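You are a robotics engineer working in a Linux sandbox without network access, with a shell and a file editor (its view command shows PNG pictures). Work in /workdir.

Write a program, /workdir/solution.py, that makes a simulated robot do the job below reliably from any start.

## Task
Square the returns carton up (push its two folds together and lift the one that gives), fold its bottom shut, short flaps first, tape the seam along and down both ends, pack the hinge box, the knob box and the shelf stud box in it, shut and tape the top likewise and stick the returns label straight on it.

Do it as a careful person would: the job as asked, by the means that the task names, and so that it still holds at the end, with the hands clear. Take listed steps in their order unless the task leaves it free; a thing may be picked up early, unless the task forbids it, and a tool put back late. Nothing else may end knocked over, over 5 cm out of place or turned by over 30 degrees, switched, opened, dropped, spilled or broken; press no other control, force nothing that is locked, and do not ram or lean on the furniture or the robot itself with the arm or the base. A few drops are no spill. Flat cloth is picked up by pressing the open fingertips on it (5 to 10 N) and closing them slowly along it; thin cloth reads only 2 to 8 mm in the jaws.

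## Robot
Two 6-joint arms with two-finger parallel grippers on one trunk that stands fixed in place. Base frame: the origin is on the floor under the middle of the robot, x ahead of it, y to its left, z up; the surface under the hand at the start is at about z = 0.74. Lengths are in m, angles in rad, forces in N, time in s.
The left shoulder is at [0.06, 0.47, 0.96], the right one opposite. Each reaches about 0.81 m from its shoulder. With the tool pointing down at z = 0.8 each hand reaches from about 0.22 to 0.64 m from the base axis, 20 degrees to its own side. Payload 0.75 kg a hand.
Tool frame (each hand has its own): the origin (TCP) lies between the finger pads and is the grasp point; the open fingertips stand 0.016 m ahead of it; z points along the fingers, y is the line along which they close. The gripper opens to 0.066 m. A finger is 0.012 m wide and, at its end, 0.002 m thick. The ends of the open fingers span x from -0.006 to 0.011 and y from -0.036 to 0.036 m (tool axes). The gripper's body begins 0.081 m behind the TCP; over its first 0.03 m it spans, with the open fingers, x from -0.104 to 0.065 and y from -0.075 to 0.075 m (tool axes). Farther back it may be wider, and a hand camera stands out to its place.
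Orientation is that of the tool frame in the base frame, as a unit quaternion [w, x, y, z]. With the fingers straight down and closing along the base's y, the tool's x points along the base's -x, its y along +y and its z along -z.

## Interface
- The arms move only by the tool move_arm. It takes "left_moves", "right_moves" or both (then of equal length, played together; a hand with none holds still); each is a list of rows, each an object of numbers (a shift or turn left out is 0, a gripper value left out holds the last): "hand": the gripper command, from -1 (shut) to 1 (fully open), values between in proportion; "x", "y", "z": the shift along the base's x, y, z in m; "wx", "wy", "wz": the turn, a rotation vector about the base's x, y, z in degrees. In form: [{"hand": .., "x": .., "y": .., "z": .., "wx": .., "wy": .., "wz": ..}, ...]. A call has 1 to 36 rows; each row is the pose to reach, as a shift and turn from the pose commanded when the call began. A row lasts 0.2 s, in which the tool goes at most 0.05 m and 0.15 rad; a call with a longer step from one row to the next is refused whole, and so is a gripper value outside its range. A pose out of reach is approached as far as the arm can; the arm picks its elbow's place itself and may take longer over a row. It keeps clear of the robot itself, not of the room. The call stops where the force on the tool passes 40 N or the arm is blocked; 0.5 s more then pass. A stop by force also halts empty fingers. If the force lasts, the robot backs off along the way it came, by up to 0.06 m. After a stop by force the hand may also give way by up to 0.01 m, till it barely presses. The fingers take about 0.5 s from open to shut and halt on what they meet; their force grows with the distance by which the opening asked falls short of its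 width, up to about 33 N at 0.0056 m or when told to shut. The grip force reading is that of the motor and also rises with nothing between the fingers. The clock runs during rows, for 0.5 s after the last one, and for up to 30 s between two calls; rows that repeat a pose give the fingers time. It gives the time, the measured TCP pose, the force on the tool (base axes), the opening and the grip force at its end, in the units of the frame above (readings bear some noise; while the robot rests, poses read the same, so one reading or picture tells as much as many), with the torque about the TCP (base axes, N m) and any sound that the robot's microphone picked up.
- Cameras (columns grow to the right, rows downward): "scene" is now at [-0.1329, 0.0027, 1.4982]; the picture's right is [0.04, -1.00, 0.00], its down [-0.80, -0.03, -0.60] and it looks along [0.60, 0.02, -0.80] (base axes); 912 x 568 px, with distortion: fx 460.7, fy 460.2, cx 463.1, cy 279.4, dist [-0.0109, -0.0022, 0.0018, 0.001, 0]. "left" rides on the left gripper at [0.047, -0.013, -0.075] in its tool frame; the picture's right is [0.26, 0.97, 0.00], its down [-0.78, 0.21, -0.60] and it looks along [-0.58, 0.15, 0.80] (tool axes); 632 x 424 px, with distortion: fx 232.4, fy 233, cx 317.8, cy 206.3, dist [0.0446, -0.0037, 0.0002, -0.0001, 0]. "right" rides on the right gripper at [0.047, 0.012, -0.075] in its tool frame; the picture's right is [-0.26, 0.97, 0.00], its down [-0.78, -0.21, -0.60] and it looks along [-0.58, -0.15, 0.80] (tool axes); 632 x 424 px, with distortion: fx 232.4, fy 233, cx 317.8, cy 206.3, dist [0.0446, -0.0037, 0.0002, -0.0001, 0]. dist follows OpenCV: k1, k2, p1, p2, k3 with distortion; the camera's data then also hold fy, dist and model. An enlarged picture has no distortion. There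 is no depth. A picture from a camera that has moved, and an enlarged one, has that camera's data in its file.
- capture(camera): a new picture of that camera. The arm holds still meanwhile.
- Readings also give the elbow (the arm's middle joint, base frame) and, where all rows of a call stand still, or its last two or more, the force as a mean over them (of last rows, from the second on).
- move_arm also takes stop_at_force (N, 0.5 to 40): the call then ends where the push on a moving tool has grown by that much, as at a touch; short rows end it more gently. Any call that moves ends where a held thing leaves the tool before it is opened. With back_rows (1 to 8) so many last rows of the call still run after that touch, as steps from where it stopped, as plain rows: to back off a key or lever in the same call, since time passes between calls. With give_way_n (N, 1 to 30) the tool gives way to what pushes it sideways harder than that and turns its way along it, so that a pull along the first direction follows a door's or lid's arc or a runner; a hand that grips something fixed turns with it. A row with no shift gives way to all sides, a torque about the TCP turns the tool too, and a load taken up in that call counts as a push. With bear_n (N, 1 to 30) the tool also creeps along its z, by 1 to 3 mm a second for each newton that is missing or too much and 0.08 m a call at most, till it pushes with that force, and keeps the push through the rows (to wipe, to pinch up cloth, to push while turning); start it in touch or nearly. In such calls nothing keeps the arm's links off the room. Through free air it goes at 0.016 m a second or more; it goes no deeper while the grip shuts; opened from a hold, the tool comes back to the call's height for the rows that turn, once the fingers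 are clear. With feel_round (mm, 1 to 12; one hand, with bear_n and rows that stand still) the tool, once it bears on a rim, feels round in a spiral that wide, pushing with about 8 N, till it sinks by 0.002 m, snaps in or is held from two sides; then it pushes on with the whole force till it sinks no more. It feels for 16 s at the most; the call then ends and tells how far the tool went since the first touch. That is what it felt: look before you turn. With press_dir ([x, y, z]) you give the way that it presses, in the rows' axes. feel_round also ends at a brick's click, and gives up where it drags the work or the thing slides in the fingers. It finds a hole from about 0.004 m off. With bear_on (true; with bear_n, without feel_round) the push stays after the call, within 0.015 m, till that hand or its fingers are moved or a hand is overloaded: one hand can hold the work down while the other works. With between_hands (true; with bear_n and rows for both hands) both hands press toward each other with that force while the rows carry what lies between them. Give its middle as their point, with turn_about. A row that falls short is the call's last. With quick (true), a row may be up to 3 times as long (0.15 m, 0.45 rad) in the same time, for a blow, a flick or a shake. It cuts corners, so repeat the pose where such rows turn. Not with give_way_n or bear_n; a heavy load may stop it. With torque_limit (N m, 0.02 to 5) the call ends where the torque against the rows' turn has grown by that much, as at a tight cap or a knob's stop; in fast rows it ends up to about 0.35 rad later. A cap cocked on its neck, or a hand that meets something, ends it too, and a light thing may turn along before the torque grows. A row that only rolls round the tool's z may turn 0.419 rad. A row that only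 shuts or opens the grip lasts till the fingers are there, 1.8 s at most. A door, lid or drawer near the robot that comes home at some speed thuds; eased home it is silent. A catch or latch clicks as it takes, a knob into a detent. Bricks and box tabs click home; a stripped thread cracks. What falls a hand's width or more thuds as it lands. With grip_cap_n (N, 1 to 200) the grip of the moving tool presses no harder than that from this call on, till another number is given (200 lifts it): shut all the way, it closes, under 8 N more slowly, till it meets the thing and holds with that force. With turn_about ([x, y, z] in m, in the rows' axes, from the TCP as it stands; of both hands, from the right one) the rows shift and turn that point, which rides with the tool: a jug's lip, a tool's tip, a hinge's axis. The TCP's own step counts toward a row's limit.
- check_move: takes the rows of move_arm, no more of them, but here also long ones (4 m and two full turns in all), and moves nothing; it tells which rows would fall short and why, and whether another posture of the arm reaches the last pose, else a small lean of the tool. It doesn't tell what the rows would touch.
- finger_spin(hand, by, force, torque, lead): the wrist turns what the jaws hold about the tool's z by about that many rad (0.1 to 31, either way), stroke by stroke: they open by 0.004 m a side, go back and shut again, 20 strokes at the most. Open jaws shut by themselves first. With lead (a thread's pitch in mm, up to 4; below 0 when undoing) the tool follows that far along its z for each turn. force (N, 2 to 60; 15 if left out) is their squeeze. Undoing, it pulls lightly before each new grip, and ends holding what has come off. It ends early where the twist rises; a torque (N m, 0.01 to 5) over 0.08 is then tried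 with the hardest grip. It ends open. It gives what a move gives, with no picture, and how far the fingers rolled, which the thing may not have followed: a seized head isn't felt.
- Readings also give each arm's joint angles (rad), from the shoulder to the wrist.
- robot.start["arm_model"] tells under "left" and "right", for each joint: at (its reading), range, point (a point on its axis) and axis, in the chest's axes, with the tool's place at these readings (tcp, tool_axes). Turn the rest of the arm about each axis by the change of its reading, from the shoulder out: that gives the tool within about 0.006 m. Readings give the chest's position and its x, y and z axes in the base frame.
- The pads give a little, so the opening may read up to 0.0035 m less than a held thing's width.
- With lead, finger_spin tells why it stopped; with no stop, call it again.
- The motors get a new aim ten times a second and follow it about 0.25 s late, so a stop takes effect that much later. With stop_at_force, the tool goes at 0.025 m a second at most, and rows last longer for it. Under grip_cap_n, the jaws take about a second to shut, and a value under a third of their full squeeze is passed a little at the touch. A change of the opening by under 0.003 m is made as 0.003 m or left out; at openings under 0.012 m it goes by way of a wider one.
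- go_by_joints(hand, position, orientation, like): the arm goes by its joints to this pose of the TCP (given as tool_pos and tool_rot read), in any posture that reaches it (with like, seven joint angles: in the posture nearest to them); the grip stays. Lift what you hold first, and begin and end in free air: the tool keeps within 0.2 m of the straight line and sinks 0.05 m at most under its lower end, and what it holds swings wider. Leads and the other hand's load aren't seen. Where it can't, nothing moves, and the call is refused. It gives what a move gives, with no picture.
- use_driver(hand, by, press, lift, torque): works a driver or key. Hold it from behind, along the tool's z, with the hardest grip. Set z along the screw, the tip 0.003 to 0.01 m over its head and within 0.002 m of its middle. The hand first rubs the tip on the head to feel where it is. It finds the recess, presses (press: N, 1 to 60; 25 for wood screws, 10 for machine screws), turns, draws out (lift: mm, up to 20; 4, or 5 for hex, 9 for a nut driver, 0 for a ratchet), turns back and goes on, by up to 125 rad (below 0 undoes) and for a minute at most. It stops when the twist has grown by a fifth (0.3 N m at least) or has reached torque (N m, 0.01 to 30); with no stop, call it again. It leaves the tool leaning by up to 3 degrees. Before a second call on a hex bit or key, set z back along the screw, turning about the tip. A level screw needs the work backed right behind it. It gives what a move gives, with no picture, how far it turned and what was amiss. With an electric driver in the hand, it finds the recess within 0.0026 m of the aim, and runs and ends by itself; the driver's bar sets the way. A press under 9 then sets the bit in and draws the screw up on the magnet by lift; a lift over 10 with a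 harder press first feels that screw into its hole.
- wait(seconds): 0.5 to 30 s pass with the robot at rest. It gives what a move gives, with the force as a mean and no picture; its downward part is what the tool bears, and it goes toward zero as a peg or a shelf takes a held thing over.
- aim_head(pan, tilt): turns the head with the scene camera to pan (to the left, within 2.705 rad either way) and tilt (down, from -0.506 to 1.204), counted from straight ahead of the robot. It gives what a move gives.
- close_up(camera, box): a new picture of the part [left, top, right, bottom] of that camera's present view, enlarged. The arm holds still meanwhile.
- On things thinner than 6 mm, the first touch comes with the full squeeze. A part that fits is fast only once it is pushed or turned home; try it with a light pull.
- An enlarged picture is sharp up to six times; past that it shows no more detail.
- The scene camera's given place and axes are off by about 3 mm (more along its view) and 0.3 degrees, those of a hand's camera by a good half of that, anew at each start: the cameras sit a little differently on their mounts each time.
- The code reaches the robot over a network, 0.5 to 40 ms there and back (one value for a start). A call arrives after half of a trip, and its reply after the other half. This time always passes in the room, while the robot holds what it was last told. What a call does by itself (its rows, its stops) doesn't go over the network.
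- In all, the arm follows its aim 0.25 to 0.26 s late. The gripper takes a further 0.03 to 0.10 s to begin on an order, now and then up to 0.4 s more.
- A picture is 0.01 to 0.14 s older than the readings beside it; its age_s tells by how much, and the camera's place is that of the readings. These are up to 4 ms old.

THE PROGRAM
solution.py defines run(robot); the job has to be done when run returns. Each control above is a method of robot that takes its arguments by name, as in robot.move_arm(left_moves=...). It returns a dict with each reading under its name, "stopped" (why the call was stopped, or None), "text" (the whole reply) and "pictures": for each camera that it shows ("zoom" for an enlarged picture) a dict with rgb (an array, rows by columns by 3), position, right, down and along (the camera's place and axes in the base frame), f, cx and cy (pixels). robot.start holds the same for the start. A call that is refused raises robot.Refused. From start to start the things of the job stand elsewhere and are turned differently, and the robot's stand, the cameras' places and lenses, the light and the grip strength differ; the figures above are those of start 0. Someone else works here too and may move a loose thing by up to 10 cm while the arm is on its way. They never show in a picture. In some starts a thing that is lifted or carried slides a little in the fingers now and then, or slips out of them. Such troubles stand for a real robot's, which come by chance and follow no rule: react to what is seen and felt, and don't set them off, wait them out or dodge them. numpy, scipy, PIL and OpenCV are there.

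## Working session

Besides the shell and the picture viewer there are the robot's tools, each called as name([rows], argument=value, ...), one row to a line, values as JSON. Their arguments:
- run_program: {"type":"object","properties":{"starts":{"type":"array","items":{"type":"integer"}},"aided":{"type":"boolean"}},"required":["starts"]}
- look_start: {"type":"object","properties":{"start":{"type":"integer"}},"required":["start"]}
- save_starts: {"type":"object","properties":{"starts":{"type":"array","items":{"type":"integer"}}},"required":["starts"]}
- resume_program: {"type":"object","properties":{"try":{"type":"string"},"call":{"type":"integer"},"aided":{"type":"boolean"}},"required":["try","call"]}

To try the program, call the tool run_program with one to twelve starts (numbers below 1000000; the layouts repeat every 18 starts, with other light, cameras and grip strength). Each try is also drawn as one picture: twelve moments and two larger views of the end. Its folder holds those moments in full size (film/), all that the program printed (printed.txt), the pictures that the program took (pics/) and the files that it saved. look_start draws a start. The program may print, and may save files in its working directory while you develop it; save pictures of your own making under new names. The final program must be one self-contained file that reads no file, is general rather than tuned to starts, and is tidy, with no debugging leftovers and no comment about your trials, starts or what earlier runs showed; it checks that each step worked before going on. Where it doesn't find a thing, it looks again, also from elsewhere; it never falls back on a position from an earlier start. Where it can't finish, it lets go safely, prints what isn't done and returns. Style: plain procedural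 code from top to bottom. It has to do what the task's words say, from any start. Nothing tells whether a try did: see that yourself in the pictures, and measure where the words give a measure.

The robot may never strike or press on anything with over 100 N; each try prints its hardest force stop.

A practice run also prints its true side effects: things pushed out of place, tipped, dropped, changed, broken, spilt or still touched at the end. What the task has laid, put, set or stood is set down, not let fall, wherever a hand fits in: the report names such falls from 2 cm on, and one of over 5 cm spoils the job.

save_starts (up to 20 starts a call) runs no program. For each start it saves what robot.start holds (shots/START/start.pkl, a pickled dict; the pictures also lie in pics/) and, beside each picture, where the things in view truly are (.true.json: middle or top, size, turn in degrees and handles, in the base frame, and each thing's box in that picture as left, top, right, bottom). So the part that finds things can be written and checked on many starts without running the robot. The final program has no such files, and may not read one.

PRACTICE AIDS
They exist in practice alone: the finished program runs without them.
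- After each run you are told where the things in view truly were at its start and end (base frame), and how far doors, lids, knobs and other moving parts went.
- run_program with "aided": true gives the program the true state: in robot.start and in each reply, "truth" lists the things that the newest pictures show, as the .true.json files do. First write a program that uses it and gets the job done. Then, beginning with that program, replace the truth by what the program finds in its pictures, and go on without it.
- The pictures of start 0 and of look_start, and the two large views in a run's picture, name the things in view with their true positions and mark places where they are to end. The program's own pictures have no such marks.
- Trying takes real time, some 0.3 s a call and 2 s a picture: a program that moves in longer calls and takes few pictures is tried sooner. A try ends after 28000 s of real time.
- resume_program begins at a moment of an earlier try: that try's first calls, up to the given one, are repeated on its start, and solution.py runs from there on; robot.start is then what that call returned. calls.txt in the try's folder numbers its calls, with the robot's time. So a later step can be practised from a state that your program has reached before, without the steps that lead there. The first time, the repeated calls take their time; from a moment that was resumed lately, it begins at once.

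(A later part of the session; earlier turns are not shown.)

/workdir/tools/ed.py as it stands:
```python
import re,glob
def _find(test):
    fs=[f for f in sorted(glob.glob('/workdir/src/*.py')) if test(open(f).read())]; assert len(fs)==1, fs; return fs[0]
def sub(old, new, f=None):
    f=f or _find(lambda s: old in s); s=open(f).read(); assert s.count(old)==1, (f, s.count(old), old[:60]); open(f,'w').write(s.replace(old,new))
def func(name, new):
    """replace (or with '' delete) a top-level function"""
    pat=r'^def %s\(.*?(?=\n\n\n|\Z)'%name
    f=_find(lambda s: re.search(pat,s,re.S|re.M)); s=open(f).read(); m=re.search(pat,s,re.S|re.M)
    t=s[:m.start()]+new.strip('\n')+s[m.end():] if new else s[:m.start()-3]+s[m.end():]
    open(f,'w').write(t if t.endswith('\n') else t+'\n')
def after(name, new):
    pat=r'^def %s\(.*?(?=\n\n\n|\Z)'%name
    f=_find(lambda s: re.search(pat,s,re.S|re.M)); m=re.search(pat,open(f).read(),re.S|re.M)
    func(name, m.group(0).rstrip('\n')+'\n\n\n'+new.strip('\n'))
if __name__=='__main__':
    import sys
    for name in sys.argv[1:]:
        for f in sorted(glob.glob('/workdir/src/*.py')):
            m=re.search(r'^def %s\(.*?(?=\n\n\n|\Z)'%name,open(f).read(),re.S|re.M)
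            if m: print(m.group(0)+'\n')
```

run_program(starts=[144,145,146,147,148,149,150,151,152,153,154,156], aided=false)

```text
start 144: the program ran to its end; ended at 1532 s after 1316 calls; force stops 0; side effects: none; picture: runs/177_start144/film.png
truly, at the start (base frame, m): returns carton middle [0.375, -0.132, 0.742], turned -90.0 degrees; hinge box middle [0.338, 0.208, 0.759], turned -56.0 degrees; returns carton inside top [0.331, -0.133, 0.818], turned -90.0 degrees; knob box middle [0.325, 0.058, 0.759], turned 24.0 degrees; shelf stud box middle [0.531, 0.038, 0.754], turned 117.0 degrees; returns label middle [0.523, 0.204, 0.815], turned -117.0 degrees; returns carton left bottom flap middle [0.29, -0.098, 0.748], turned to 0.0 degrees (shut 90.0, open 0.0); returns carton left wall middle [0.375, -0.097, 0.748], turned to 2.0 degrees (shut 90.0, open 0.0); returns carton front bottom flap middle [0.287, -0.133, 0.742], turned to 0.0 degrees (shut 90.0, open 0.0); returns carton left top flap middle [0.46, -0.097, 0.748], turned to 0.0 degrees (shut 90.0, open 0.0); returns carton front top flap middle [0.464, -0.132, 0.742], turned to 0.0 degrees (shut 90.0, open 0.0); returns carton back bottom flap middle [0.288, -0.283, 0.751], turned to 0.0 degrees (shut 90.0, open 0.0); returns carton back wall middle [0.376, -0.282, 0.751], turned to 178.0 degrees (shut 90.0, open 0.0); returns carton back top flap middle [0.465, -0.282, 0.751], turned to 0.0 degrees (shut 90.0, open 0.0); label feeder middle [0.546, 0.193, 0.777], turned -117.0 degrees
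truly, at the end (base frame, m): returns carton middle [0.398, -0.093, 0.792], turned 160.0 degrees; hinge box middle [0.436, -0.025, 0.765], turned -107.0 degrees; returns carton inside top [0.424, -0.021, 0.748], turned 160.0 degrees; knob box middle [0.42, -0.027, 0.801], turned 74.0 degrees; shelf stud box middle [0.373, -0.009, 0.761], turned -107.0 degrees; returns label middle [0.433, 0.004, 0.845], turned -111.0 degrees; blue tape gun middle [0.497, -0.539, 0.769], turned 11.0 degrees
truly, parts that move: returns carton left bottom flap turns from 90 (shut) to 0 (open) degrees: 0 at the start, -9.3 to 151.6 on the way, 89.7 at the end; returns carton left wall turns from 90 (shut) to 0 (open) degrees: 2 at the start, 2 to 135 on the way, 87.4 at the end; returns carton front bottom flap turns from 90 (shut) to 0 (open) degrees: 0 at the start, -0.3 to 90.4 on the way, 90 at the end; returns carton left top flap turns from 90 (shut) to 0 (open) degrees: 0 at the start, -1.4 to 151.8 on the way, 92 at the end; returns carton front top flap turns from 90 (shut) to 0 (open) degrees: 0 at the start, -107.3 to 90.4 on the way, 90 at the end; returns carton back bottom flap turns from 90 (shut) to 0 (open) degrees: 0 at the start, -10.6 to 90.4 on the way, 90 at the end; returns carton back wall turns from 90 (shut) to 0 (open) degrees: 178 at the start, 45 to 178 on the way, 92.6 at the end; returns carton back top flap turns from 90 (shut) to 0 (open) degrees: 0 at the start, -115.6 to 90.4 on the way, 90.2 at the end
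Trying again, because the knob box is not under the hand
The carton is packed, taped and labelled.

start 145: the program ran to its end; ended at 1686 s after 1528 calls; force stops 0; side effects: none; picture: runs/177_start145/film.png
truly, at the start (base frame, m): returns carton middle [0.434, -0.083, 0.742], turned -79.0 degrees; hinge box middle [0.262, 0.247, 0.759], turned 177.0 degrees; returns carton inside top [0.39, -0.092, 0.818], turned -79.0 degrees; knob box middle [0.282, 0.078, 0.759], turned 100.0 degrees; shelf stud box middle [0.428, 0.098, 0.754], turned -31.0 degrees; returns label middle [0.401, 0.24, 0.815], turned -64.0 degrees; returns carton left bottom flap middle [0.344, -0.065, 0.748], turned to 0.0 degrees (shut 90.0, open 0.0); returns carton front bottom flap middle [0.347, -0.1, 0.742], turned to 0.0 degrees (shut 90.0, open 0.0); returns carton left wall middle [0.427, -0.049, 0.748], turned to 2.0 degrees (shut 90.0, open 0.0); label feeder middle [0.424, 0.252, 0.777], turned -64.0 degrees; returns carton back bottom flap middle [0.375, -0.247, 0.751], turned to 0.0 degrees (shut 90.0, open 0.0); returns carton left top flap middle [0.511, -0.032, 0.748], turned to 0.0 degrees (shut 90.0, open 0.0); returns carton front top flap middle [0.521, -0.066, 0.742], turned to 0.0 degrees (shut 90.0, open 0.0); returns carton back wall middle [0.462, -0.23, 0.751], turned to 178.0 degrees (shut 90.0, open 0.0); returns carton back top flap middle [0.55, -0.213, 0.751], turned to 0.0 degrees (shut 90.0, open 0.0); leaflet middle [0.72, -0.114, 0.873], turned -78.0 degrees
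truly, at the end (base frame, m): returns carton middle [0.366, -0.039, 0.792], turned 151.0 degrees; hinge box middle [0.406, 0.013, 0.763], turned 61.0 degrees; knob box middle [0.398, 0.014, 0.801], turned -118.0 degrees; shelf stud box middle [0.35, 0.039, 0.761], turned 66.0 degrees; returns label middle [0.414, 0.056, 0.845], turned -118.0 degrees; blue tape gun middle [0.491, -0.542, 0.769], turned 16.0 degrees
truly, parts that move: returns carton left bottom flap turns from 90 (shut) to 0 (open) degrees: 0 at the start, -8 to 143.9 on the way, 89.7 at the end; returns carton front bottom flap turns from 90 (shut) to 0 (open) degrees: 0 at the start, -1.1 to 90.3 on the way, 89.9 at the end; returns carton left wall turns from 90 (shut) to 0 (open) degrees: 2 at the start, 2 to 135 on the way, 90 at the end; returns carton back bottom flap turns from 90 (shut) to 0 (open) degrees: 0 at the start, -9.7 to 90.3 on the way, 89.9 at the end; returns carton left top flap turns from 90 (shut) to 0 (open) degrees: 0 at the start, -2 to 157.3 on the way, 95.4 at the end; returns carton front top flap turns from 90 (shut) to 0 (open) degrees: 0 at the start, -110.8 to 90.4 on the way, 90 at the end; returns carton back wall turns from 90 (shut) to 0 (open) degrees: 178 at the start, 45 to 178 on the way, 90 at the end; returns carton back top flap turns from 90 (shut) to 0 (open) degrees: 0 at the start, -106.8 to 90.4 on the way, 90.2 at the end
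Trying again, because a short flap has not gone down
Trying again, because a short flap has not gone down
The carton is packed, taped and labelled.

start 146: the program ran to its end; ended at 1563 s after 1451 calls; force stops 0; side effects: none; picture: runs/177_start146/film.png
truly, at the start (base frame, m): returns carton middle [0.482, -0.081, 0.742], turned -95.0 degrees; hinge box middle [0.424, 0.277, 0.759], turned 153.0 degrees; returns carton inside top [0.437, -0.078, 0.818], turned -95.0 degrees; knob box middle [0.405, 0.121, 0.759], turned -10.0 degrees; shelf stud box middle [0.553, 0.091, 0.754], turned 23.0 degrees; returns label middle [0.602, 0.258, 0.815], turned -66.0 degrees; returns carton front bottom flap middle [0.393, -0.074, 0.742], turned to 0.0 degrees (shut 90.0, open 0.0); returns carton left bottom flap middle [0.4, -0.039, 0.748], turned to 0.0 degrees (shut 90.0, open 0.0); returns carton back bottom flap middle [0.381, -0.223, 0.751], turned to 0.0 degrees (shut 90.0, open 0.0); returns carton left wall middle [0.485, -0.046, 0.748], turned to 2.0 degrees (shut 90.0, open 0.0); returns carton back wall middle [0.469, -0.231, 0.751], turned to 178.0 degrees (shut 90.0, open 0.0); returns carton left top flap middle [0.569, -0.053, 0.748], turned to 0.0 degrees (shut 90.0, open 0.0); returns carton front top flap middle [0.57, -0.088, 0.742], turned to 0.0 degrees (shut 90.0, open 0.0); returns carton back top flap middle [0.558, -0.238, 0.751], turned to 0.0 degrees (shut 90.0, open 0.0); label feeder middle [0.626, 0.268, 0.777], turned -66.0 degrees
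truly, at the end (base frame, m): returns carton middle [0.412, -0.055, 0.792], turned 160.0 degrees; hinge box middle [0.445, 0.006, 0.763], turned -110.0 degrees; knob box middle [0.437, 0.008, 0.801], turned 70.0 degrees; shelf stud box middle [0.384, 0.031, 0.761], turned 71.0 degrees; returns label middle [0.449, 0.046, 0.846], turned -110.0 degrees; blue tape gun middle [0.494, -0.452, 0.769], turned 6.0 degrees
truly, parts that move: returns carton front bottom flap turns from 90 (shut) to 0 (open) degrees: 0 at the start, -0.2 to 90.4 on the way, 89.9 at the end; returns carton left bottom flap turns from 90 (shut) to 0 (open) degrees: 0 at the start, -9.3 to 150.4 on the way, 89.7 at the end; returns carton back bottom flap turns from 90 (shut) to 0 (open) degrees: 0 at the start, -10.6 to 90.4 on the way, 89.9 at the end; returns carton left wall turns from 90 (shut) to 0 (open) degrees: 2 at the start, 2 to 135 on the way, 90.4 at the end; returns carton back wall turns from 90 (shut) to 0 (open) degrees: 178 at the start, 45 to 178 on the way, 89.6 at the end; returns carton left top flap turns from 90 (shut) to 0 (open) degrees: 0 at the start, -1.4 to 156 on the way, 94.3 at the end; returns carton front top flap turns from 90 (shut) to 0 (open) degrees: 0 at the start, -111 to 90.4 on the way, 89.9 at the end; returns carton back top flap turns from 90 (shut) to 0 (open) degrees: 0 at the start, -108.5 to 90.4 on the way, 90.2 at the end
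The carton is packed, taped and labelled.

start 147: the program ran to its end; ended at 1561 s after 1350 calls; force stops 0; side effects: none; picture: runs/177_start147/film.png
truly, at the start (base frame, m): returns carton middle [0.389, -0.041, 0.742], turned -114.0 degrees; hinge box middle [0.442, 0.133, 0.759], turned -9.0 degrees; returns carton inside top [0.348, -0.023, 0.818], turned -114.0 degrees; knob box middle [0.26, 0.187, 0.759], turned -75.0 degrees; shelf stud box middle [0.32, 0.311, 0.754], turned -73.0 degrees; returns label middle [0.451, 0.263, 0.815], turned -75.0 degrees; returns carton left wall middle [0.403, -0.008, 0.748], turned to 2.0 degrees (shut 90.0, open 0.0); returns carton left bottom flap middle [0.326, 0.026, 0.748], turned to 0.0 degrees (shut 90.0, open 0.0); returns carton front bottom flap middle [0.308, -0.005, 0.742], turned to 0.0 degrees (shut 90.0, open 0.0); label feeder middle [0.476, 0.269, 0.777], turned -75.0 degrees; returns carton back wall middle [0.329, -0.178, 0.751], turned to 178.0 degrees (shut 90.0, open 0.0); returns carton back bottom flap middle [0.247, -0.142, 0.751], turned to 0.0 degrees (shut 90.0, open 0.0); returns carton left top flap middle [0.481, -0.043, 0.748], turned to 0.0 degrees (shut 90.0, open 0.0); returns carton front top flap middle [0.47, -0.077, 0.742], turned to 0.0 degrees (shut 90.0, open 0.0); returns carton back top flap middle [0.41, -0.214, 0.751], turned to 0.0 degrees (shut 90.0, open 0.0); leaflet middle [0.702, -0.026, 0.873], turned -94.0 degrees
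truly, at the end (base frame, m): returns carton middle [0.387, -0.046, 0.792], turned 159.0 degrees; hinge box middle [0.422, 0.018, 0.764], turned 70.0 degrees; returns carton inside top [0.414, 0.025, 0.748], turned 159.0 degrees; knob box middle [0.409, 0.022, 0.801], turned -110.0 degrees; shelf stud box middle [0.361, 0.037, 0.761], turned 71.0 degrees; returns label middle [0.426, 0.05, 0.845], turned -112.0 degrees; blue tape gun middle [0.359, -0.408, 0.769], turned 1.0 degrees
truly, parts that move: returns carton left wall turns from 90 (shut) to 0 (open) degrees: 2 at the start, 2 to 135 on the way, 88.9 at the end; returns carton left bottom flap turns from 90 (shut) to 0 (open) degrees: 0 at the start, -8.9 to 151.3 on the way, 89.7 at the end; returns carton front bottom flap turns from 90 (shut) to 0 (open) degrees: 0 at the start, 0 to 90.4 on the way, 89.9 at the end; returns carton back wall turns from 90 (shut) to 0 (open) degrees: 178 at the start, 45 to 178 on the way, 91.1 at the end; returns carton back bottom flap turns from 90 (shut) to 0 (open) degrees: 0 at the start, -10.6 to 90.4 on the way, 89.9 at the end; returns carton left top flap turns from 90 (shut) to 0 (open) degrees: 0 at the start, -1.4 to 157.3 on the way, 95.1 at the end; returns carton front top flap turns from 90 (shut) to 0 (open) degrees: 0 at the start, -112.4 to 90.6 on the way, 90.1 at the end; returns carton back top flap turns from 90 (shut) to 0 (open) degrees: 0 at the start, -111.4 to 90.5 on the way, 90.2 at the end
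The carton is packed, taped and labelled.

start 148: the program ran to its end; ended at 1663 s after 1561 calls; force stops 0; side effects: none; picture: runs/177_start148/film.png
truly, at the start (base frame, m): returns carton middle [0.434, -0.153, 0.742], turned -91.0 degrees; hinge box middle [0.503, 0.21, 0.759], turned -86.0 degrees; returns carton inside top [0.389, -0.153, 0.818], turned -91.0 degrees; knob box middle [0.385, 0.104, 0.759], turned 10.0 degrees; shelf stud box middle [0.616, 0.061, 0.754], turned -178.0 degrees; returns label middle [0.605, 0.189, 0.815], turned -106.0 degrees; returns carton left bottom flap middle [0.349, -0.117, 0.748], turned to 0.0 degrees (shut 90.0, open 0.0); returns carton front bottom flap middle [0.345, -0.152, 0.742], turned to 0.0 degrees (shut 90.0, open 0.0); returns carton left wall middle [0.434, -0.118, 0.748], turned to 2.0 degrees (shut 90.0, open 0.0); returns carton back bottom flap middle [0.343, -0.302, 0.751], turned to 0.0 degrees (shut 90.0, open 0.0); label feeder middle [0.63, 0.182, 0.777], turned -106.0 degrees; returns carton left top flap middle [0.519, -0.12, 0.748], turned to 0.0 degrees (shut 90.0, open 0.0); returns carton back wall middle [0.432, -0.303, 0.751], turned to 178.0 degrees (shut 90.0, open 0.0); returns carton front top flap middle [0.523, -0.155, 0.742], turned to 0.0 degrees (shut 90.0, open 0.0); returns carton back top flap middle [0.52, -0.305, 0.751], turned to 0.0 degrees (shut 90.0, open 0.0)
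truly, at the end (base frame, m): returns carton middle [0.393, -0.041, 0.792], turned 164.0 degrees; hinge box middle [0.423, 0.027, 0.764], turned -106.0 degrees; knob box middle [0.409, 0.026, 0.801], turned 73.0 degrees; shelf stud box middle [0.362, 0.043, 0.761], turned 74.0 degrees; returns label middle [0.424, 0.056, 0.845], turned -107.0 degrees; blue tape gun middle [0.515, -0.514, 0.769], turned 10.0 degrees
truly, parts that move: returns carton left bottom flap turns from 90 (shut) to 0 (open) degrees: 0 at the start, -8.8 to 151.1 on the way, 89.7 at the end; returns carton front bottom flap turns from 90 (shut) to 0 (open) degrees: 0 at the start, -0.1 to 90.4 on the way, 90 at the end; returns carton left wall turns from 90 (shut) to 0 (open) degrees: 2 at the start, 2 to 135 on the way, 90.6 at the end; returns carton back bottom flap turns from 90 (shut) to 0 (open) degrees: 0 at the start, -8.9 to 90.4 on the way, 90 at the end; returns carton left top flap turns from 90 (shut) to 0 (open) degrees: 0 at the start, -1.9 to 156.6 on the way, 94.6 at the end; returns carton back wall turns from 90 (shut) to 0 (open) degrees: 178 at the start, 45 to 178 on the way, 89.4 at the end; returns carton front top flap turns from 90 (shut) to 0 (open) degrees: 0 at the start, -111.8 to 90.4 on the way, 90.3 at the end; returns carton back top flap turns from 90 (shut) to 0 (open) degrees: 0 at the start, -105.5 to 90.6 on the way, 90.3 at the end
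The carton is packed, taped and labelled.

start 149: the program ran to its end; ended at 1579 s after 1424 calls; force stops 0; side effects: none; picture: runs/177_start149/film.png
truly, at the start (base frame, m): hinge box middle [0.448, 0.242, 0.759], turned 179.0 degrees; returns carton inside top [0.463, -0.145, 0.818], turned -100.0 degrees; knob box middle [0.351, 0.072, 0.759], turned 33.0 degrees; shelf stud box middle [0.526, 0.04, 0.754], turned 158.0 degrees; returns label middle [0.585, 0.174, 0.815], turned -97.0 degrees; returns carton back bottom flap middle [0.394, -0.285, 0.751], turned to 0.0 degrees (shut 90.0, open 0.0); returns carton front bottom flap middle [0.419, -0.137, 0.742], turned to 0.0 degrees (shut 90.0, open 0.0); returns carton left bottom flap middle [0.429, -0.103, 0.748], turned to 0.0 degrees (shut 90.0, open 0.0); returns carton right bottom flap middle [0.392, -0.32, 0.744], turned to -0.0 degrees (shut 90.0, open 0.0); returns carton back wall middle [0.482, -0.3, 0.751], turned to 178.0 degrees (shut 90.0, open 0.0); returns carton left wall middle [0.513, -0.118, 0.748], turned to 2.0 degrees (shut 90.0, open 0.0); returns carton back top flap middle [0.569, -0.315, 0.751], turned to 0.0 degrees (shut 90.0, open 0.0); returns carton front top flap middle [0.594, -0.167, 0.742], turned to 0.0 degrees (shut 90.0, open 0.0); returns carton left top flap middle [0.596, -0.132, 0.748], turned to 0.0 degrees (shut 90.0, open 0.0); label feeder middle [0.611, 0.17, 0.777], turned -97.0 degrees; leaflet middle [0.776, -0.146, 0.873], turned -102.0 degrees
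truly, at the end (base frame, m): returns carton middle [0.409, -0.06, 0.792], turned 161.0 degrees; hinge box middle [0.44, 0.001, 0.763], turned 71.0 degrees; knob box middle [0.434, 0.006, 0.801], turned 70.0 degrees; shelf stud box middle [0.377, 0.025, 0.761], turned -108.0 degrees; returns label middle [0.445, 0.038, 0.845], turned -109.0 degrees; blue tape gun middle [0.521, -0.555, 0.769], turned 39.0 degrees
truly, parts that move: returns carton back bottom flap turns from 90 (shut) to 0 (open) degrees: 0 at the start, -9.8 to 90.4 on the way, 89.9 at the end; returns carton front bottom flap turns from 90 (shut) to 0 (open) degrees: 0 at the start, -0.2 to 90.3 on the way, 89.9 at the end; returns carton left bottom flap turns from 90 (shut) to 0 (open) degrees: 0 at the start, -7.7 to 146.1 on the way, 89.7 at the end; returns carton right bottom flap turns from 90 (shut) to 0 (open) degrees: -0 at the start, -8 to 151.3 on the way, 89.7 at the end; returns carton back wall turns from 90 (shut) to 0 (open) degrees: 178 at the start, 45 to 178 on the way, 89.9 at the end; returns carton left wall turns from 90 (shut) to 0 (open) degrees: 2 at the start, 2 to 135 on the way, 90.1 at the end; returns carton back top flap turns from 90 (shut) to 0 (open) degrees: 0 at the start, -100.9 to 90.4 on the way, 90.2 at the end; returns carton front top flap turns from 90 (shut) to 0 (open) degrees: 0 at the start, -113.9 to 90.3 on the way, 89.9 at the end
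The carton is packed, taped and labelled.

start 150: the program ran to its end; ended at 1507 s after 1412 calls; force stops 0; side effects: none; picture: runs/177_start150/film.png
truly, at the start (base frame, m): returns carton middle [0.424, -0.061, 0.742], turned -84.0 degrees; hinge box middle [0.448, 0.281, 0.759], turned -33.0 degrees; returns carton inside top [0.38, -0.066, 0.818], turned -84.0 degrees; knob box middle [0.37, 0.113, 0.759], turned 163.0 degrees; shelf stud box middle [0.526, 0.162, 0.754], turned 54.0 degrees; returns label middle [0.557, 0.31, 0.815], turned -95.0 degrees; returns carton front bottom flap middle [0.336, -0.071, 0.742], turned to 0.0 degrees (shut 90.0, open 0.0); returns carton left bottom flap middle [0.336, -0.036, 0.748], turned to 0.0 degrees (shut 90.0, open 0.0); returns carton back bottom flap middle [0.353, -0.22, 0.751], turned to 0.0 degrees (shut 90.0, open 0.0); returns carton left wall middle [0.42, -0.026, 0.748], turned to 2.0 degrees (shut 90.0, open 0.0); returns carton back wall middle [0.441, -0.21, 0.751], turned to 178.0 degrees (shut 90.0, open 0.0); returns carton left top flap middle [0.504, -0.017, 0.748], turned to 0.0 degrees (shut 90.0, open 0.0); returns carton front top flap middle [0.512, -0.051, 0.742], turned to 0.0 degrees (shut 90.0, open 0.0); returns carton back top flap middle [0.529, -0.2, 0.751], turned to 0.0 degrees (shut 90.0, open 0.0); label feeder middle [0.583, 0.308, 0.777], turned -95.0 degrees; blue tape gun middle [0.436, -0.401, 0.769], turned 14.0 degrees
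truly, at the end (base frame, m): returns carton middle [0.418, -0.052, 0.792], turned 160.0 degrees; hinge box middle [0.457, 0.015, 0.765], turned -106.0 degrees; knob box middle [0.441, 0.017, 0.801], turned -106.0 degrees; shelf stud box middle [0.392, 0.028, 0.761], turned 75.0 degrees; returns label middle [0.453, 0.045, 0.845], turned -110.0 degrees; blue tape gun middle [0.445, -0.406, 0.769], turned 19.0 degrees
truly, parts that move: returns carton front bottom flap turns from 90 (shut) to 0 (open) degrees: 0 at the start, -0.2 to 90.4 on the way, 89.9 at the end; returns carton left bottom flap turns from 90 (shut) to 0 (open) degrees: 0 at the start, -8.7 to 151.2 on the way, 89.7 at the end; returns carton back bottom flap turns from 90 (shut) to 0 (open) degrees: 0 at the start, -9.3 to 90.4 on the way, 89.9 at the end; returns carton left wall turns from 90 (shut) to 0 (open) degrees: 2 at the start, 2 to 135 on the way, 87.8 at the end; returns carton back wall turns from 90 (shut) to 0 (open) degrees: 178 at the start, 45 to 178 on the way, 92.2 at the end; returns carton left top flap turns from 90 (shut) to 0 (open) degrees: 0 at the start, -1.5 to 157.3 on the way, 95.3 at the end; returns carton front top flap turns from 90 (shut) to 0 (open) degrees: 0 at the start, -119.8 to 90.4 on the way, 90 at the end; returns carton back top flap turns from 90 (shut) to 0 (open) degrees: 0 at the start, -105 to 90.4 on the way, 90.2 at the end
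The carton is packed, taped and labelled.

start 151: the program ran to its end; ended at 2647 s after 2466 calls; force stops 0; side effects: none; picture: runs/177_start151/film.png
truly, at the start (base frame, m): returns carton middle [0.456, -0.183, 0.742], turned -58.0 degrees; hinge box middle [0.47, 0.157, 0.759], turned 29.0 degrees; returns carton inside top [0.419, -0.207, 0.818], turned -58.0 degrees; knob box middle [0.495, 0.004, 0.759], turned 178.0 degrees; shelf stud box middle [0.642, -0.072, 0.754], turned 24.0 degrees; returns label middle [0.66, 0.116, 0.815], turned -66.0 degrees; returns carton left bottom flap middle [0.366, -0.199, 0.748], turned to 0.0 degrees (shut 90.0, open 0.0); returns carton front bottom flap middle [0.381, -0.231, 0.742], turned to 0.0 degrees (shut 90.0, open 0.0); returns carton left wall middle [0.438, -0.154, 0.748], turned to 2.0 degrees (shut 90.0, open 0.0); returns carton back bottom flap middle [0.461, -0.358, 0.751], turned to 0.0 degrees (shut 90.0, open 0.0); returns carton back wall middle [0.536, -0.31, 0.751], turned to 178.0 degrees (shut 90.0, open 0.0); returns carton left top flap middle [0.51, -0.109, 0.748], turned to 0.0 degrees (shut 90.0, open 0.0); returns carton front top flap middle [0.532, -0.136, 0.742], turned to 0.0 degrees (shut 90.0, open 0.0); returns carton back top flap middle [0.611, -0.263, 0.751], turned to 0.0 degrees (shut 90.0, open 0.0); label feeder middle [0.684, 0.127, 0.777], turned -66.0 degrees
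truly, at the end (base frame, m): returns carton middle [0.421, -0.16, 0.792], turned 160.0 degrees; hinge box middle [0.458, -0.095, 0.764], turned 68.0 degrees; knob box middle [0.445, -0.092, 0.801], turned -111.0 degrees; shelf stud box middle [0.4, -0.074, 0.761], turned -110.0 degrees; returns label middle [0.456, -0.061, 0.845], turned -110.0 degrees; blue tape gun middle [0.567, -0.611, 0.769], turned -7.0 degrees
truly, parts that move: returns carton left bottom flap turns from 90 (shut) to 0 (open) degrees: 0 at the start, -3.4 to 151.9 on the way, 89.7 at the end; returns carton front bottom flap turns from 90 (shut) to 0 (open) degrees: 0 at the start, -1.5 to 90.4 on the way, 89.9 at the end; returns carton left wall turns from 90 (shut) to 0 (open) degrees: 2 at the start, 2 to 135 on the way, 91.4 at the end; returns carton back bottom flap turns from 90 (shut) to 0 (open) degrees: 0 at the start, -7.3 to 90.4 on the way, 89.9 at the end; returns carton back wall turns from 90 (shut) to 0 (open) degrees: 178 at the start, 45 to 178 on the way, 88.6 at the end; returns carton left top flap turns from 90 (shut) to 0 (open) degrees: 0 at the start, -1.7 to 155.2 on the way, 94 at the end; returns carton front top flap turns from 90 (shut) to 0 (open) degrees: 0 at the start, -106.9 to 90.3 on the way, 89.7 at the end; returns carton back top flap turns from 90 (shut) to 0 (open) degrees: 0 at the start, -102.3 to 90.5 on the way, 90.1 at the end
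The carton is packed, taped and labelled.

start 152: the program ran to its end; ended at 1550 s after 1380 calls; force stops 0; side effects: none; picture: runs/177_start152/film.png
truly, at the start (base frame, m): returns carton middle [0.421, -0.145, 0.742], turned -117.0 degrees; hinge box middle [0.334, 0.161, 0.759], turned -1.0 degrees; returns carton inside top [0.382, -0.125, 0.818], turned -117.0 degrees; knob box middle [0.467, 0.048, 0.759], turned -174.0 degrees; shelf stud box middle [0.596, -0.041, 0.754], turned -97.0 degrees; returns label middle [0.574, 0.118, 0.815], turned -91.0 degrees; returns carton front bottom flap middle [0.342, -0.105, 0.742], turned to 0.0 degrees (shut 90.0, open 0.0); returns carton left bottom flap middle [0.361, -0.075, 0.748], turned to 0.0 degrees (shut 90.0, open 0.0); returns carton back bottom flap middle [0.274, -0.239, 0.751], turned to 0.0 degrees (shut 90.0, open 0.0); returns carton left wall middle [0.437, -0.114, 0.748], turned to 2.0 degrees (shut 90.0, open 0.0); returns carton back wall middle [0.353, -0.279, 0.751], turned to 178.0 degrees (shut 90.0, open 0.0); returns carton left top flap middle [0.513, -0.152, 0.748], turned to 0.0 degrees (shut 90.0, open 0.0); returns carton front top flap middle [0.5, -0.186, 0.742], turned to 0.0 degrees (shut 90.0, open 0.0); returns carton back top flap middle [0.432, -0.319, 0.751], turned to 0.0 degrees (shut 90.0, open 0.0); label feeder middle [0.6, 0.117, 0.777], turned -91.0 degrees
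truly, at the end (base frame, m): returns carton middle [0.393, -0.105, 0.792], turned 163.0 degrees; hinge box middle [0.425, -0.046, 0.764], turned 74.0 degrees; knob box middle [0.414, -0.041, 0.802], turned -106.0 degrees; shelf stud box middle [0.366, -0.025, 0.761], turned -106.0 degrees; returns label middle [0.426, -0.007, 0.845], turned -108.0 degrees; blue tape gun middle [0.527, -0.571, 0.769], turned 2.0 degrees
truly, parts that move: returns carton front bottom flap turns from 90 (shut) to 0 (open) degrees: 0 at the start, -3.1 to 90.4 on the way, 90 at the end; returns carton left bottom flap turns from 90 (shut) to 0 (open) degrees: 0 at the start, -11.3 to 150.9 on the way, 89.7 at the end; returns carton back bottom flap turns from 90 (shut) to 0 (open) degrees: 0 at the start, -10.7 to 90.4 on the way, 90 at the end; returns carton left wall turns from 90 (shut) to 0 (open) degrees: 2 at the start, 2 to 135 on the way, 90.1 at the end; returns carton back wall turns from 90 (shut) to 0 (open) degrees: 178 at the start, 45 to 178 on the way, 89.9 at the end; returns carton left top flap turns from 90 (shut) to 0 (open) degrees: 0 at the start, -1.4 to 157.2 on the way, 95.2 at the end; returns carton front top flap turns from 90 (shut) to 0 (open) degrees: 0 at the start, -115.5 to 90.3 on the way, 90 at the end; returns carton back top flap turns from 90 (shut) to 0 (open) degrees: 0 at the start, -115.3 to 90.4 on the way, 90.2 at the end
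The carton is packed, taped and labelled.

start 153: the program ran to its end; ended at 1674 s after 1484 calls; force stops 0; side effects: none; picture: runs/177_start153/film.png
truly, at the start (base frame, m): returns carton middle [0.306, -0.247, 0.742], turned -90.0 degrees; hinge box middle [0.245, 0.158, 0.759], turned -104.0 degrees; returns carton inside top [0.262, -0.247, 0.818], turned -90.0 degrees; knob box middle [0.239, -0.03, 0.759], turned 106.0 degrees; shelf stud box middle [0.402, -0.079, 0.754], turned -24.0 degrees; returns label middle [0.365, 0.119, 0.815], turned -54.0 degrees; returns carton back wall middle [0.306, -0.397, 0.751], turned to 178.0 degrees (shut 90.0, open 0.0); returns carton back top flap middle [0.395, -0.397, 0.751], turned to 0.0 degrees (shut 90.0, open 0.0); label feeder middle [0.386, 0.134, 0.777], turned -54.0 degrees; returns carton back bottom flap middle [0.217, -0.397, 0.751], turned to 0.0 degrees (shut 90.0, open 0.0); returns carton front top flap middle [0.395, -0.247, 0.742], turned to 0.0 degrees (shut 90.0, open 0.0); returns carton left wall middle [0.307, -0.212, 0.748], turned to 2.0 degrees (shut 90.0, open 0.0); returns carton left top flap middle [0.391, -0.212, 0.748], turned to 0.0 degrees (shut 90.0, open 0.0); returns carton front bottom flap middle [0.218, -0.247, 0.742], turned to 0.0 degrees (shut 90.0, open 0.0); returns carton left bottom flap middle [0.222, -0.212, 0.748], turned to 0.0 degrees (shut 90.0, open 0.0); leaflet middle [0.609, -0.269, 0.873], turned -92.0 degrees
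truly, at the end (base frame, m): returns carton middle [0.342, -0.145, 0.792], turned 154.0 degrees; hinge box middle [0.386, -0.08, 0.764], turned -115.0 degrees; knob box middle [0.372, -0.078, 0.801], turned 66.0 degrees; shelf stud box middle [0.331, -0.055, 0.761], turned 65.0 degrees; returns label middle [0.385, -0.053, 0.845], turned -117.0 degrees; blue tape gun middle [0.36, -0.659, 0.769], turned -13.0 degrees
truly, parts that move: returns carton back wall turns from 90 (shut) to 0 (open) degrees: 178 at the start, 45 to 178 on the way, 90.7 at the end; returns carton back top flap turns from 90 (shut) to 0 (open) degrees: 0 at the start, -109.8 to 90.4 on the way, 90.2 at the end; returns carton back bottom flap turns from 90 (shut) to 0 (open) degrees: 0 at the start, -9.9 to 90.4 on the way, 90 at the end; returns carton front top flap turns from 90 (shut) to 0 (open) degrees: 0 at the start, -115.5 to 90.3 on the way, 89.9 at the end; returns carton left wall turns from 90 (shut) to 0 (open) degrees: 2 at the start, 2 to 135 on the way, 89.3 at the end; returns carton left top flap turns from 90 (shut) to 0 (open) degrees: 0 at the start, -1.5 to 156.3 on the way, 94.4 at the end; returns carton front bottom flap turns from 90 (shut) to 0 (open) degrees: 0 at the start, -1.1 to 90.4 on the way, 90 at the end; returns carton left bottom flap turns from 90 (shut) to 0 (open) degrees: 0 at the start, -9.9 to 151.1 on the way, 89.7 at the end
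Trying again, because the knob box is not under the hand
Going on, although the robot refused go_by_joints: it found no way there; nothing moved
Going on, although the robot refused go_by_joints: it found no way there; nothing moved
Going on, although the robot refused go_by_joints: it found no way there; nothing moved
The carton is packed, taped and labelled.

start 154: the program ran to its end; ended at 1763 s after 1596 calls; force stops 0; side effects: none; picture: runs/177_start154/film.png
truly, at the start (base frame, m): returns carton middle [0.397, -0.164, 0.742], turned -112.0 degrees; hinge box middle [0.38, 0.108, 0.759], turned -76.0 degrees; returns carton inside top [0.355, -0.148, 0.818], turned -112.0 degrees; knob box middle [0.25, 0.039, 0.759], turned 84.0 degrees; shelf stud box middle [0.529, -0.006, 0.754], turned 94.0 degrees; returns label middle [0.47, 0.125, 0.815], turned -90.0 degrees; label feeder middle [0.496, 0.125, 0.777], turned -90.0 degrees; returns carton back wall middle [0.342, -0.303, 0.751], turned to 178.0 degrees (shut 90.0, open 0.0); returns carton left wall middle [0.409, -0.131, 0.748], turned to 2.0 degrees (shut 90.0, open 0.0); returns carton back bottom flap middle [0.259, -0.271, 0.751], turned to 0.0 degrees (shut 90.0, open 0.0); returns carton front bottom flap middle [0.314, -0.131, 0.742], turned to 0.0 degrees (shut 90.0, open 0.0); returns carton left bottom flap middle [0.33, -0.1, 0.748], turned to 0.0 degrees (shut 90.0, open 0.0); returns carton back top flap middle [0.424, -0.336, 0.751], turned to 0.0 degrees (shut 90.0, open 0.0); returns carton front top flap middle [0.479, -0.196, 0.742], turned to 0.0 degrees (shut 90.0, open 0.0); returns carton left top flap middle [0.488, -0.162, 0.748],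 turned to 0.0 degrees (shut 90.0, open 0.0); leaflet middle [0.719, -0.25, 0.873], turned -90.0 degrees
truly, at the end (base frame, m): returns carton middle [0.395, -0.123, 0.792], turned 165.0 degrees; hinge box middle [0.421, -0.061, 0.764], turned 76.0 degrees; knob box middle [0.411, -0.061, 0.802], turned 76.0 degrees; shelf stud box middle [0.359, -0.051, 0.761], turned 77.0 degrees; returns label middle [0.425, -0.022, 0.845], turned -106.0 degrees; blue tape gun middle [0.388, -0.588, 0.769], turned 11.0 degrees
truly, parts that move: returns carton back wall turns from 90 (shut) to 0 (open) degrees: 178 at the start, 45 to 178 on the way, 90.4 at the end; returns carton left wall turns from 90 (shut) to 0 (open) degrees: 2 at the start, 2 to 135 on the way, 89.6 at the end; returns carton back bottom flap turns from 90 (shut) to 0 (open) degrees: 0 at the start, -10.2 to 90.4 on the way, 90 at the end; returns carton front bottom flap turns from 90 (shut) to 0 (open) degrees: 0 at the start, -1.5 to 90.4 on the way, 90 at the end; returns carton left bottom flap turns from 90 (shut) to 0 (open) degrees: 0 at the start, -9.8 to 150.2 on the way, 89.7 at the end; returns carton back top flap turns from 90 (shut) to 0 (open) degrees: 0 at the start, -106.9 to 90.3 on the way, 90.2 at the end; returns carton front top flap turns from 90 (shut) to 0 (open) degrees: 0 at the start, -108 to 90.6 on the way, 90.2 at the end; returns carton left top flap turns from 90 (shut) to 0 (open) degrees: 0 at the start, -1.9 to 157.2 on the way, 95.3 at the end
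Trying again, because the knob box has slipped
The carton is packed, taped and labelled.

start 156: the program ran to its end; ended at 1642 s after 1509 calls; force stops 1, the hardest at 40 N; side effects: none; picture: runs/177_start156/film.png
truly, at the start (base frame, m): hinge box middle [0.503, -0.082, 0.759], turned -149.0 degrees; returns carton inside top [0.468, -0.253, 0.818], turned -110.0 degrees; knob box middle [0.487, 0.038, 0.759], turned 85.0 degrees; shelf stud box middle [0.358, -0.124, 0.754], turned -162.0 degrees; returns label middle [0.578, 0.049, 0.815], turned -80.0 degrees; returns carton back bottom flap middle [0.376, -0.379, 0.751], turned to 0.0 degrees (shut 90.0, open 0.0); returns carton back wall middle [0.459, -0.409, 0.751], turned to 178.0 degrees (shut 90.0, open 0.0); label feeder middle [0.604, 0.053, 0.777], turned -80.0 degrees; returns carton front bottom flap middle [0.426, -0.238, 0.742], turned to 0.0 degrees (shut 90.0, open 0.0); returns carton left bottom flap middle [0.441, -0.206, 0.748], turned to 0.0 degrees (shut 90.0, open 0.0); returns carton back top flap middle [0.543, -0.439, 0.751], turned to 0.0 degrees (shut 90.0, open 0.0); returns carton left wall middle [0.521, -0.235, 0.748], turned to 2.0 degrees (shut 90.0, open 0.0); returns carton front top flap middle [0.593, -0.298, 0.742], turned to 0.0 degrees (shut 90.0, open 0.0); returns carton left top flap middle [0.601, -0.263, 0.748], turned to 0.0 degrees (shut 90.0, open 0.0); blue tape gun middle [0.494, -0.665, 0.769], turned 3.0 degrees; leaflet middle [0.78, -0.385, 0.873], turned -85.0 degrees
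truly, at the end (base frame, m): returns carton middle [0.397, -0.151, 0.792], turned 164.0 degrees; hinge box middle [0.425, -0.086, 0.764], turned -106.0 degrees; knob box middle [0.413, -0.079, 0.801], turned -105.0 degrees; shelf stud box middle [0.363, -0.065, 0.761], turned -106.0 degrees; returns label middle [0.418, -0.054, 0.845], turned -106.0 degrees; blue tape gun middle [0.49, -0.656, 0.769], turned 3.0 degrees
truly, parts that move: returns carton back bottom flap turns from 90 (shut) to 0 (open) degrees: 0 at the start, -10.1 to 90.3 on the way, 90 at the end; returns carton back wall turns from 90 (shut) to 0 (open) degrees: 178 at the start, 45 to 178 on the way, 90.4 at the end; returns carton front bottom flap turns from 90 (shut) to 0 (open) degrees: 0 at the start, -0.7 to 90.3 on the way, 89.9 at the end; returns carton left bottom flap turns from 90 (shut) to 0 (open) degrees: 0 at the start, -8.9 to 140 on the way, 89.7 at the end; returns carton back top flap turns from 90 (shut) to 0 (open) degrees: 0 at the start, -108.4 to 90.4 on the way, 90.2 at the end; returns carton left wall turns from 90 (shut) to 0 (open) degrees: 2 at the start, 2 to 135 on the way, 89.6 at the end; returns carton front top flap turns from 90 (shut) to 0 (open) degrees: 0 at the start, -106.8 to 90.4 on the way, 90 at the end; returns carton left top flap turns from 90 (shut) to 0 (open) degrees: 0 at the start, -2 to 156.1 on the way, 94.4 at the end
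The carton is packed, taped and labelled.
```

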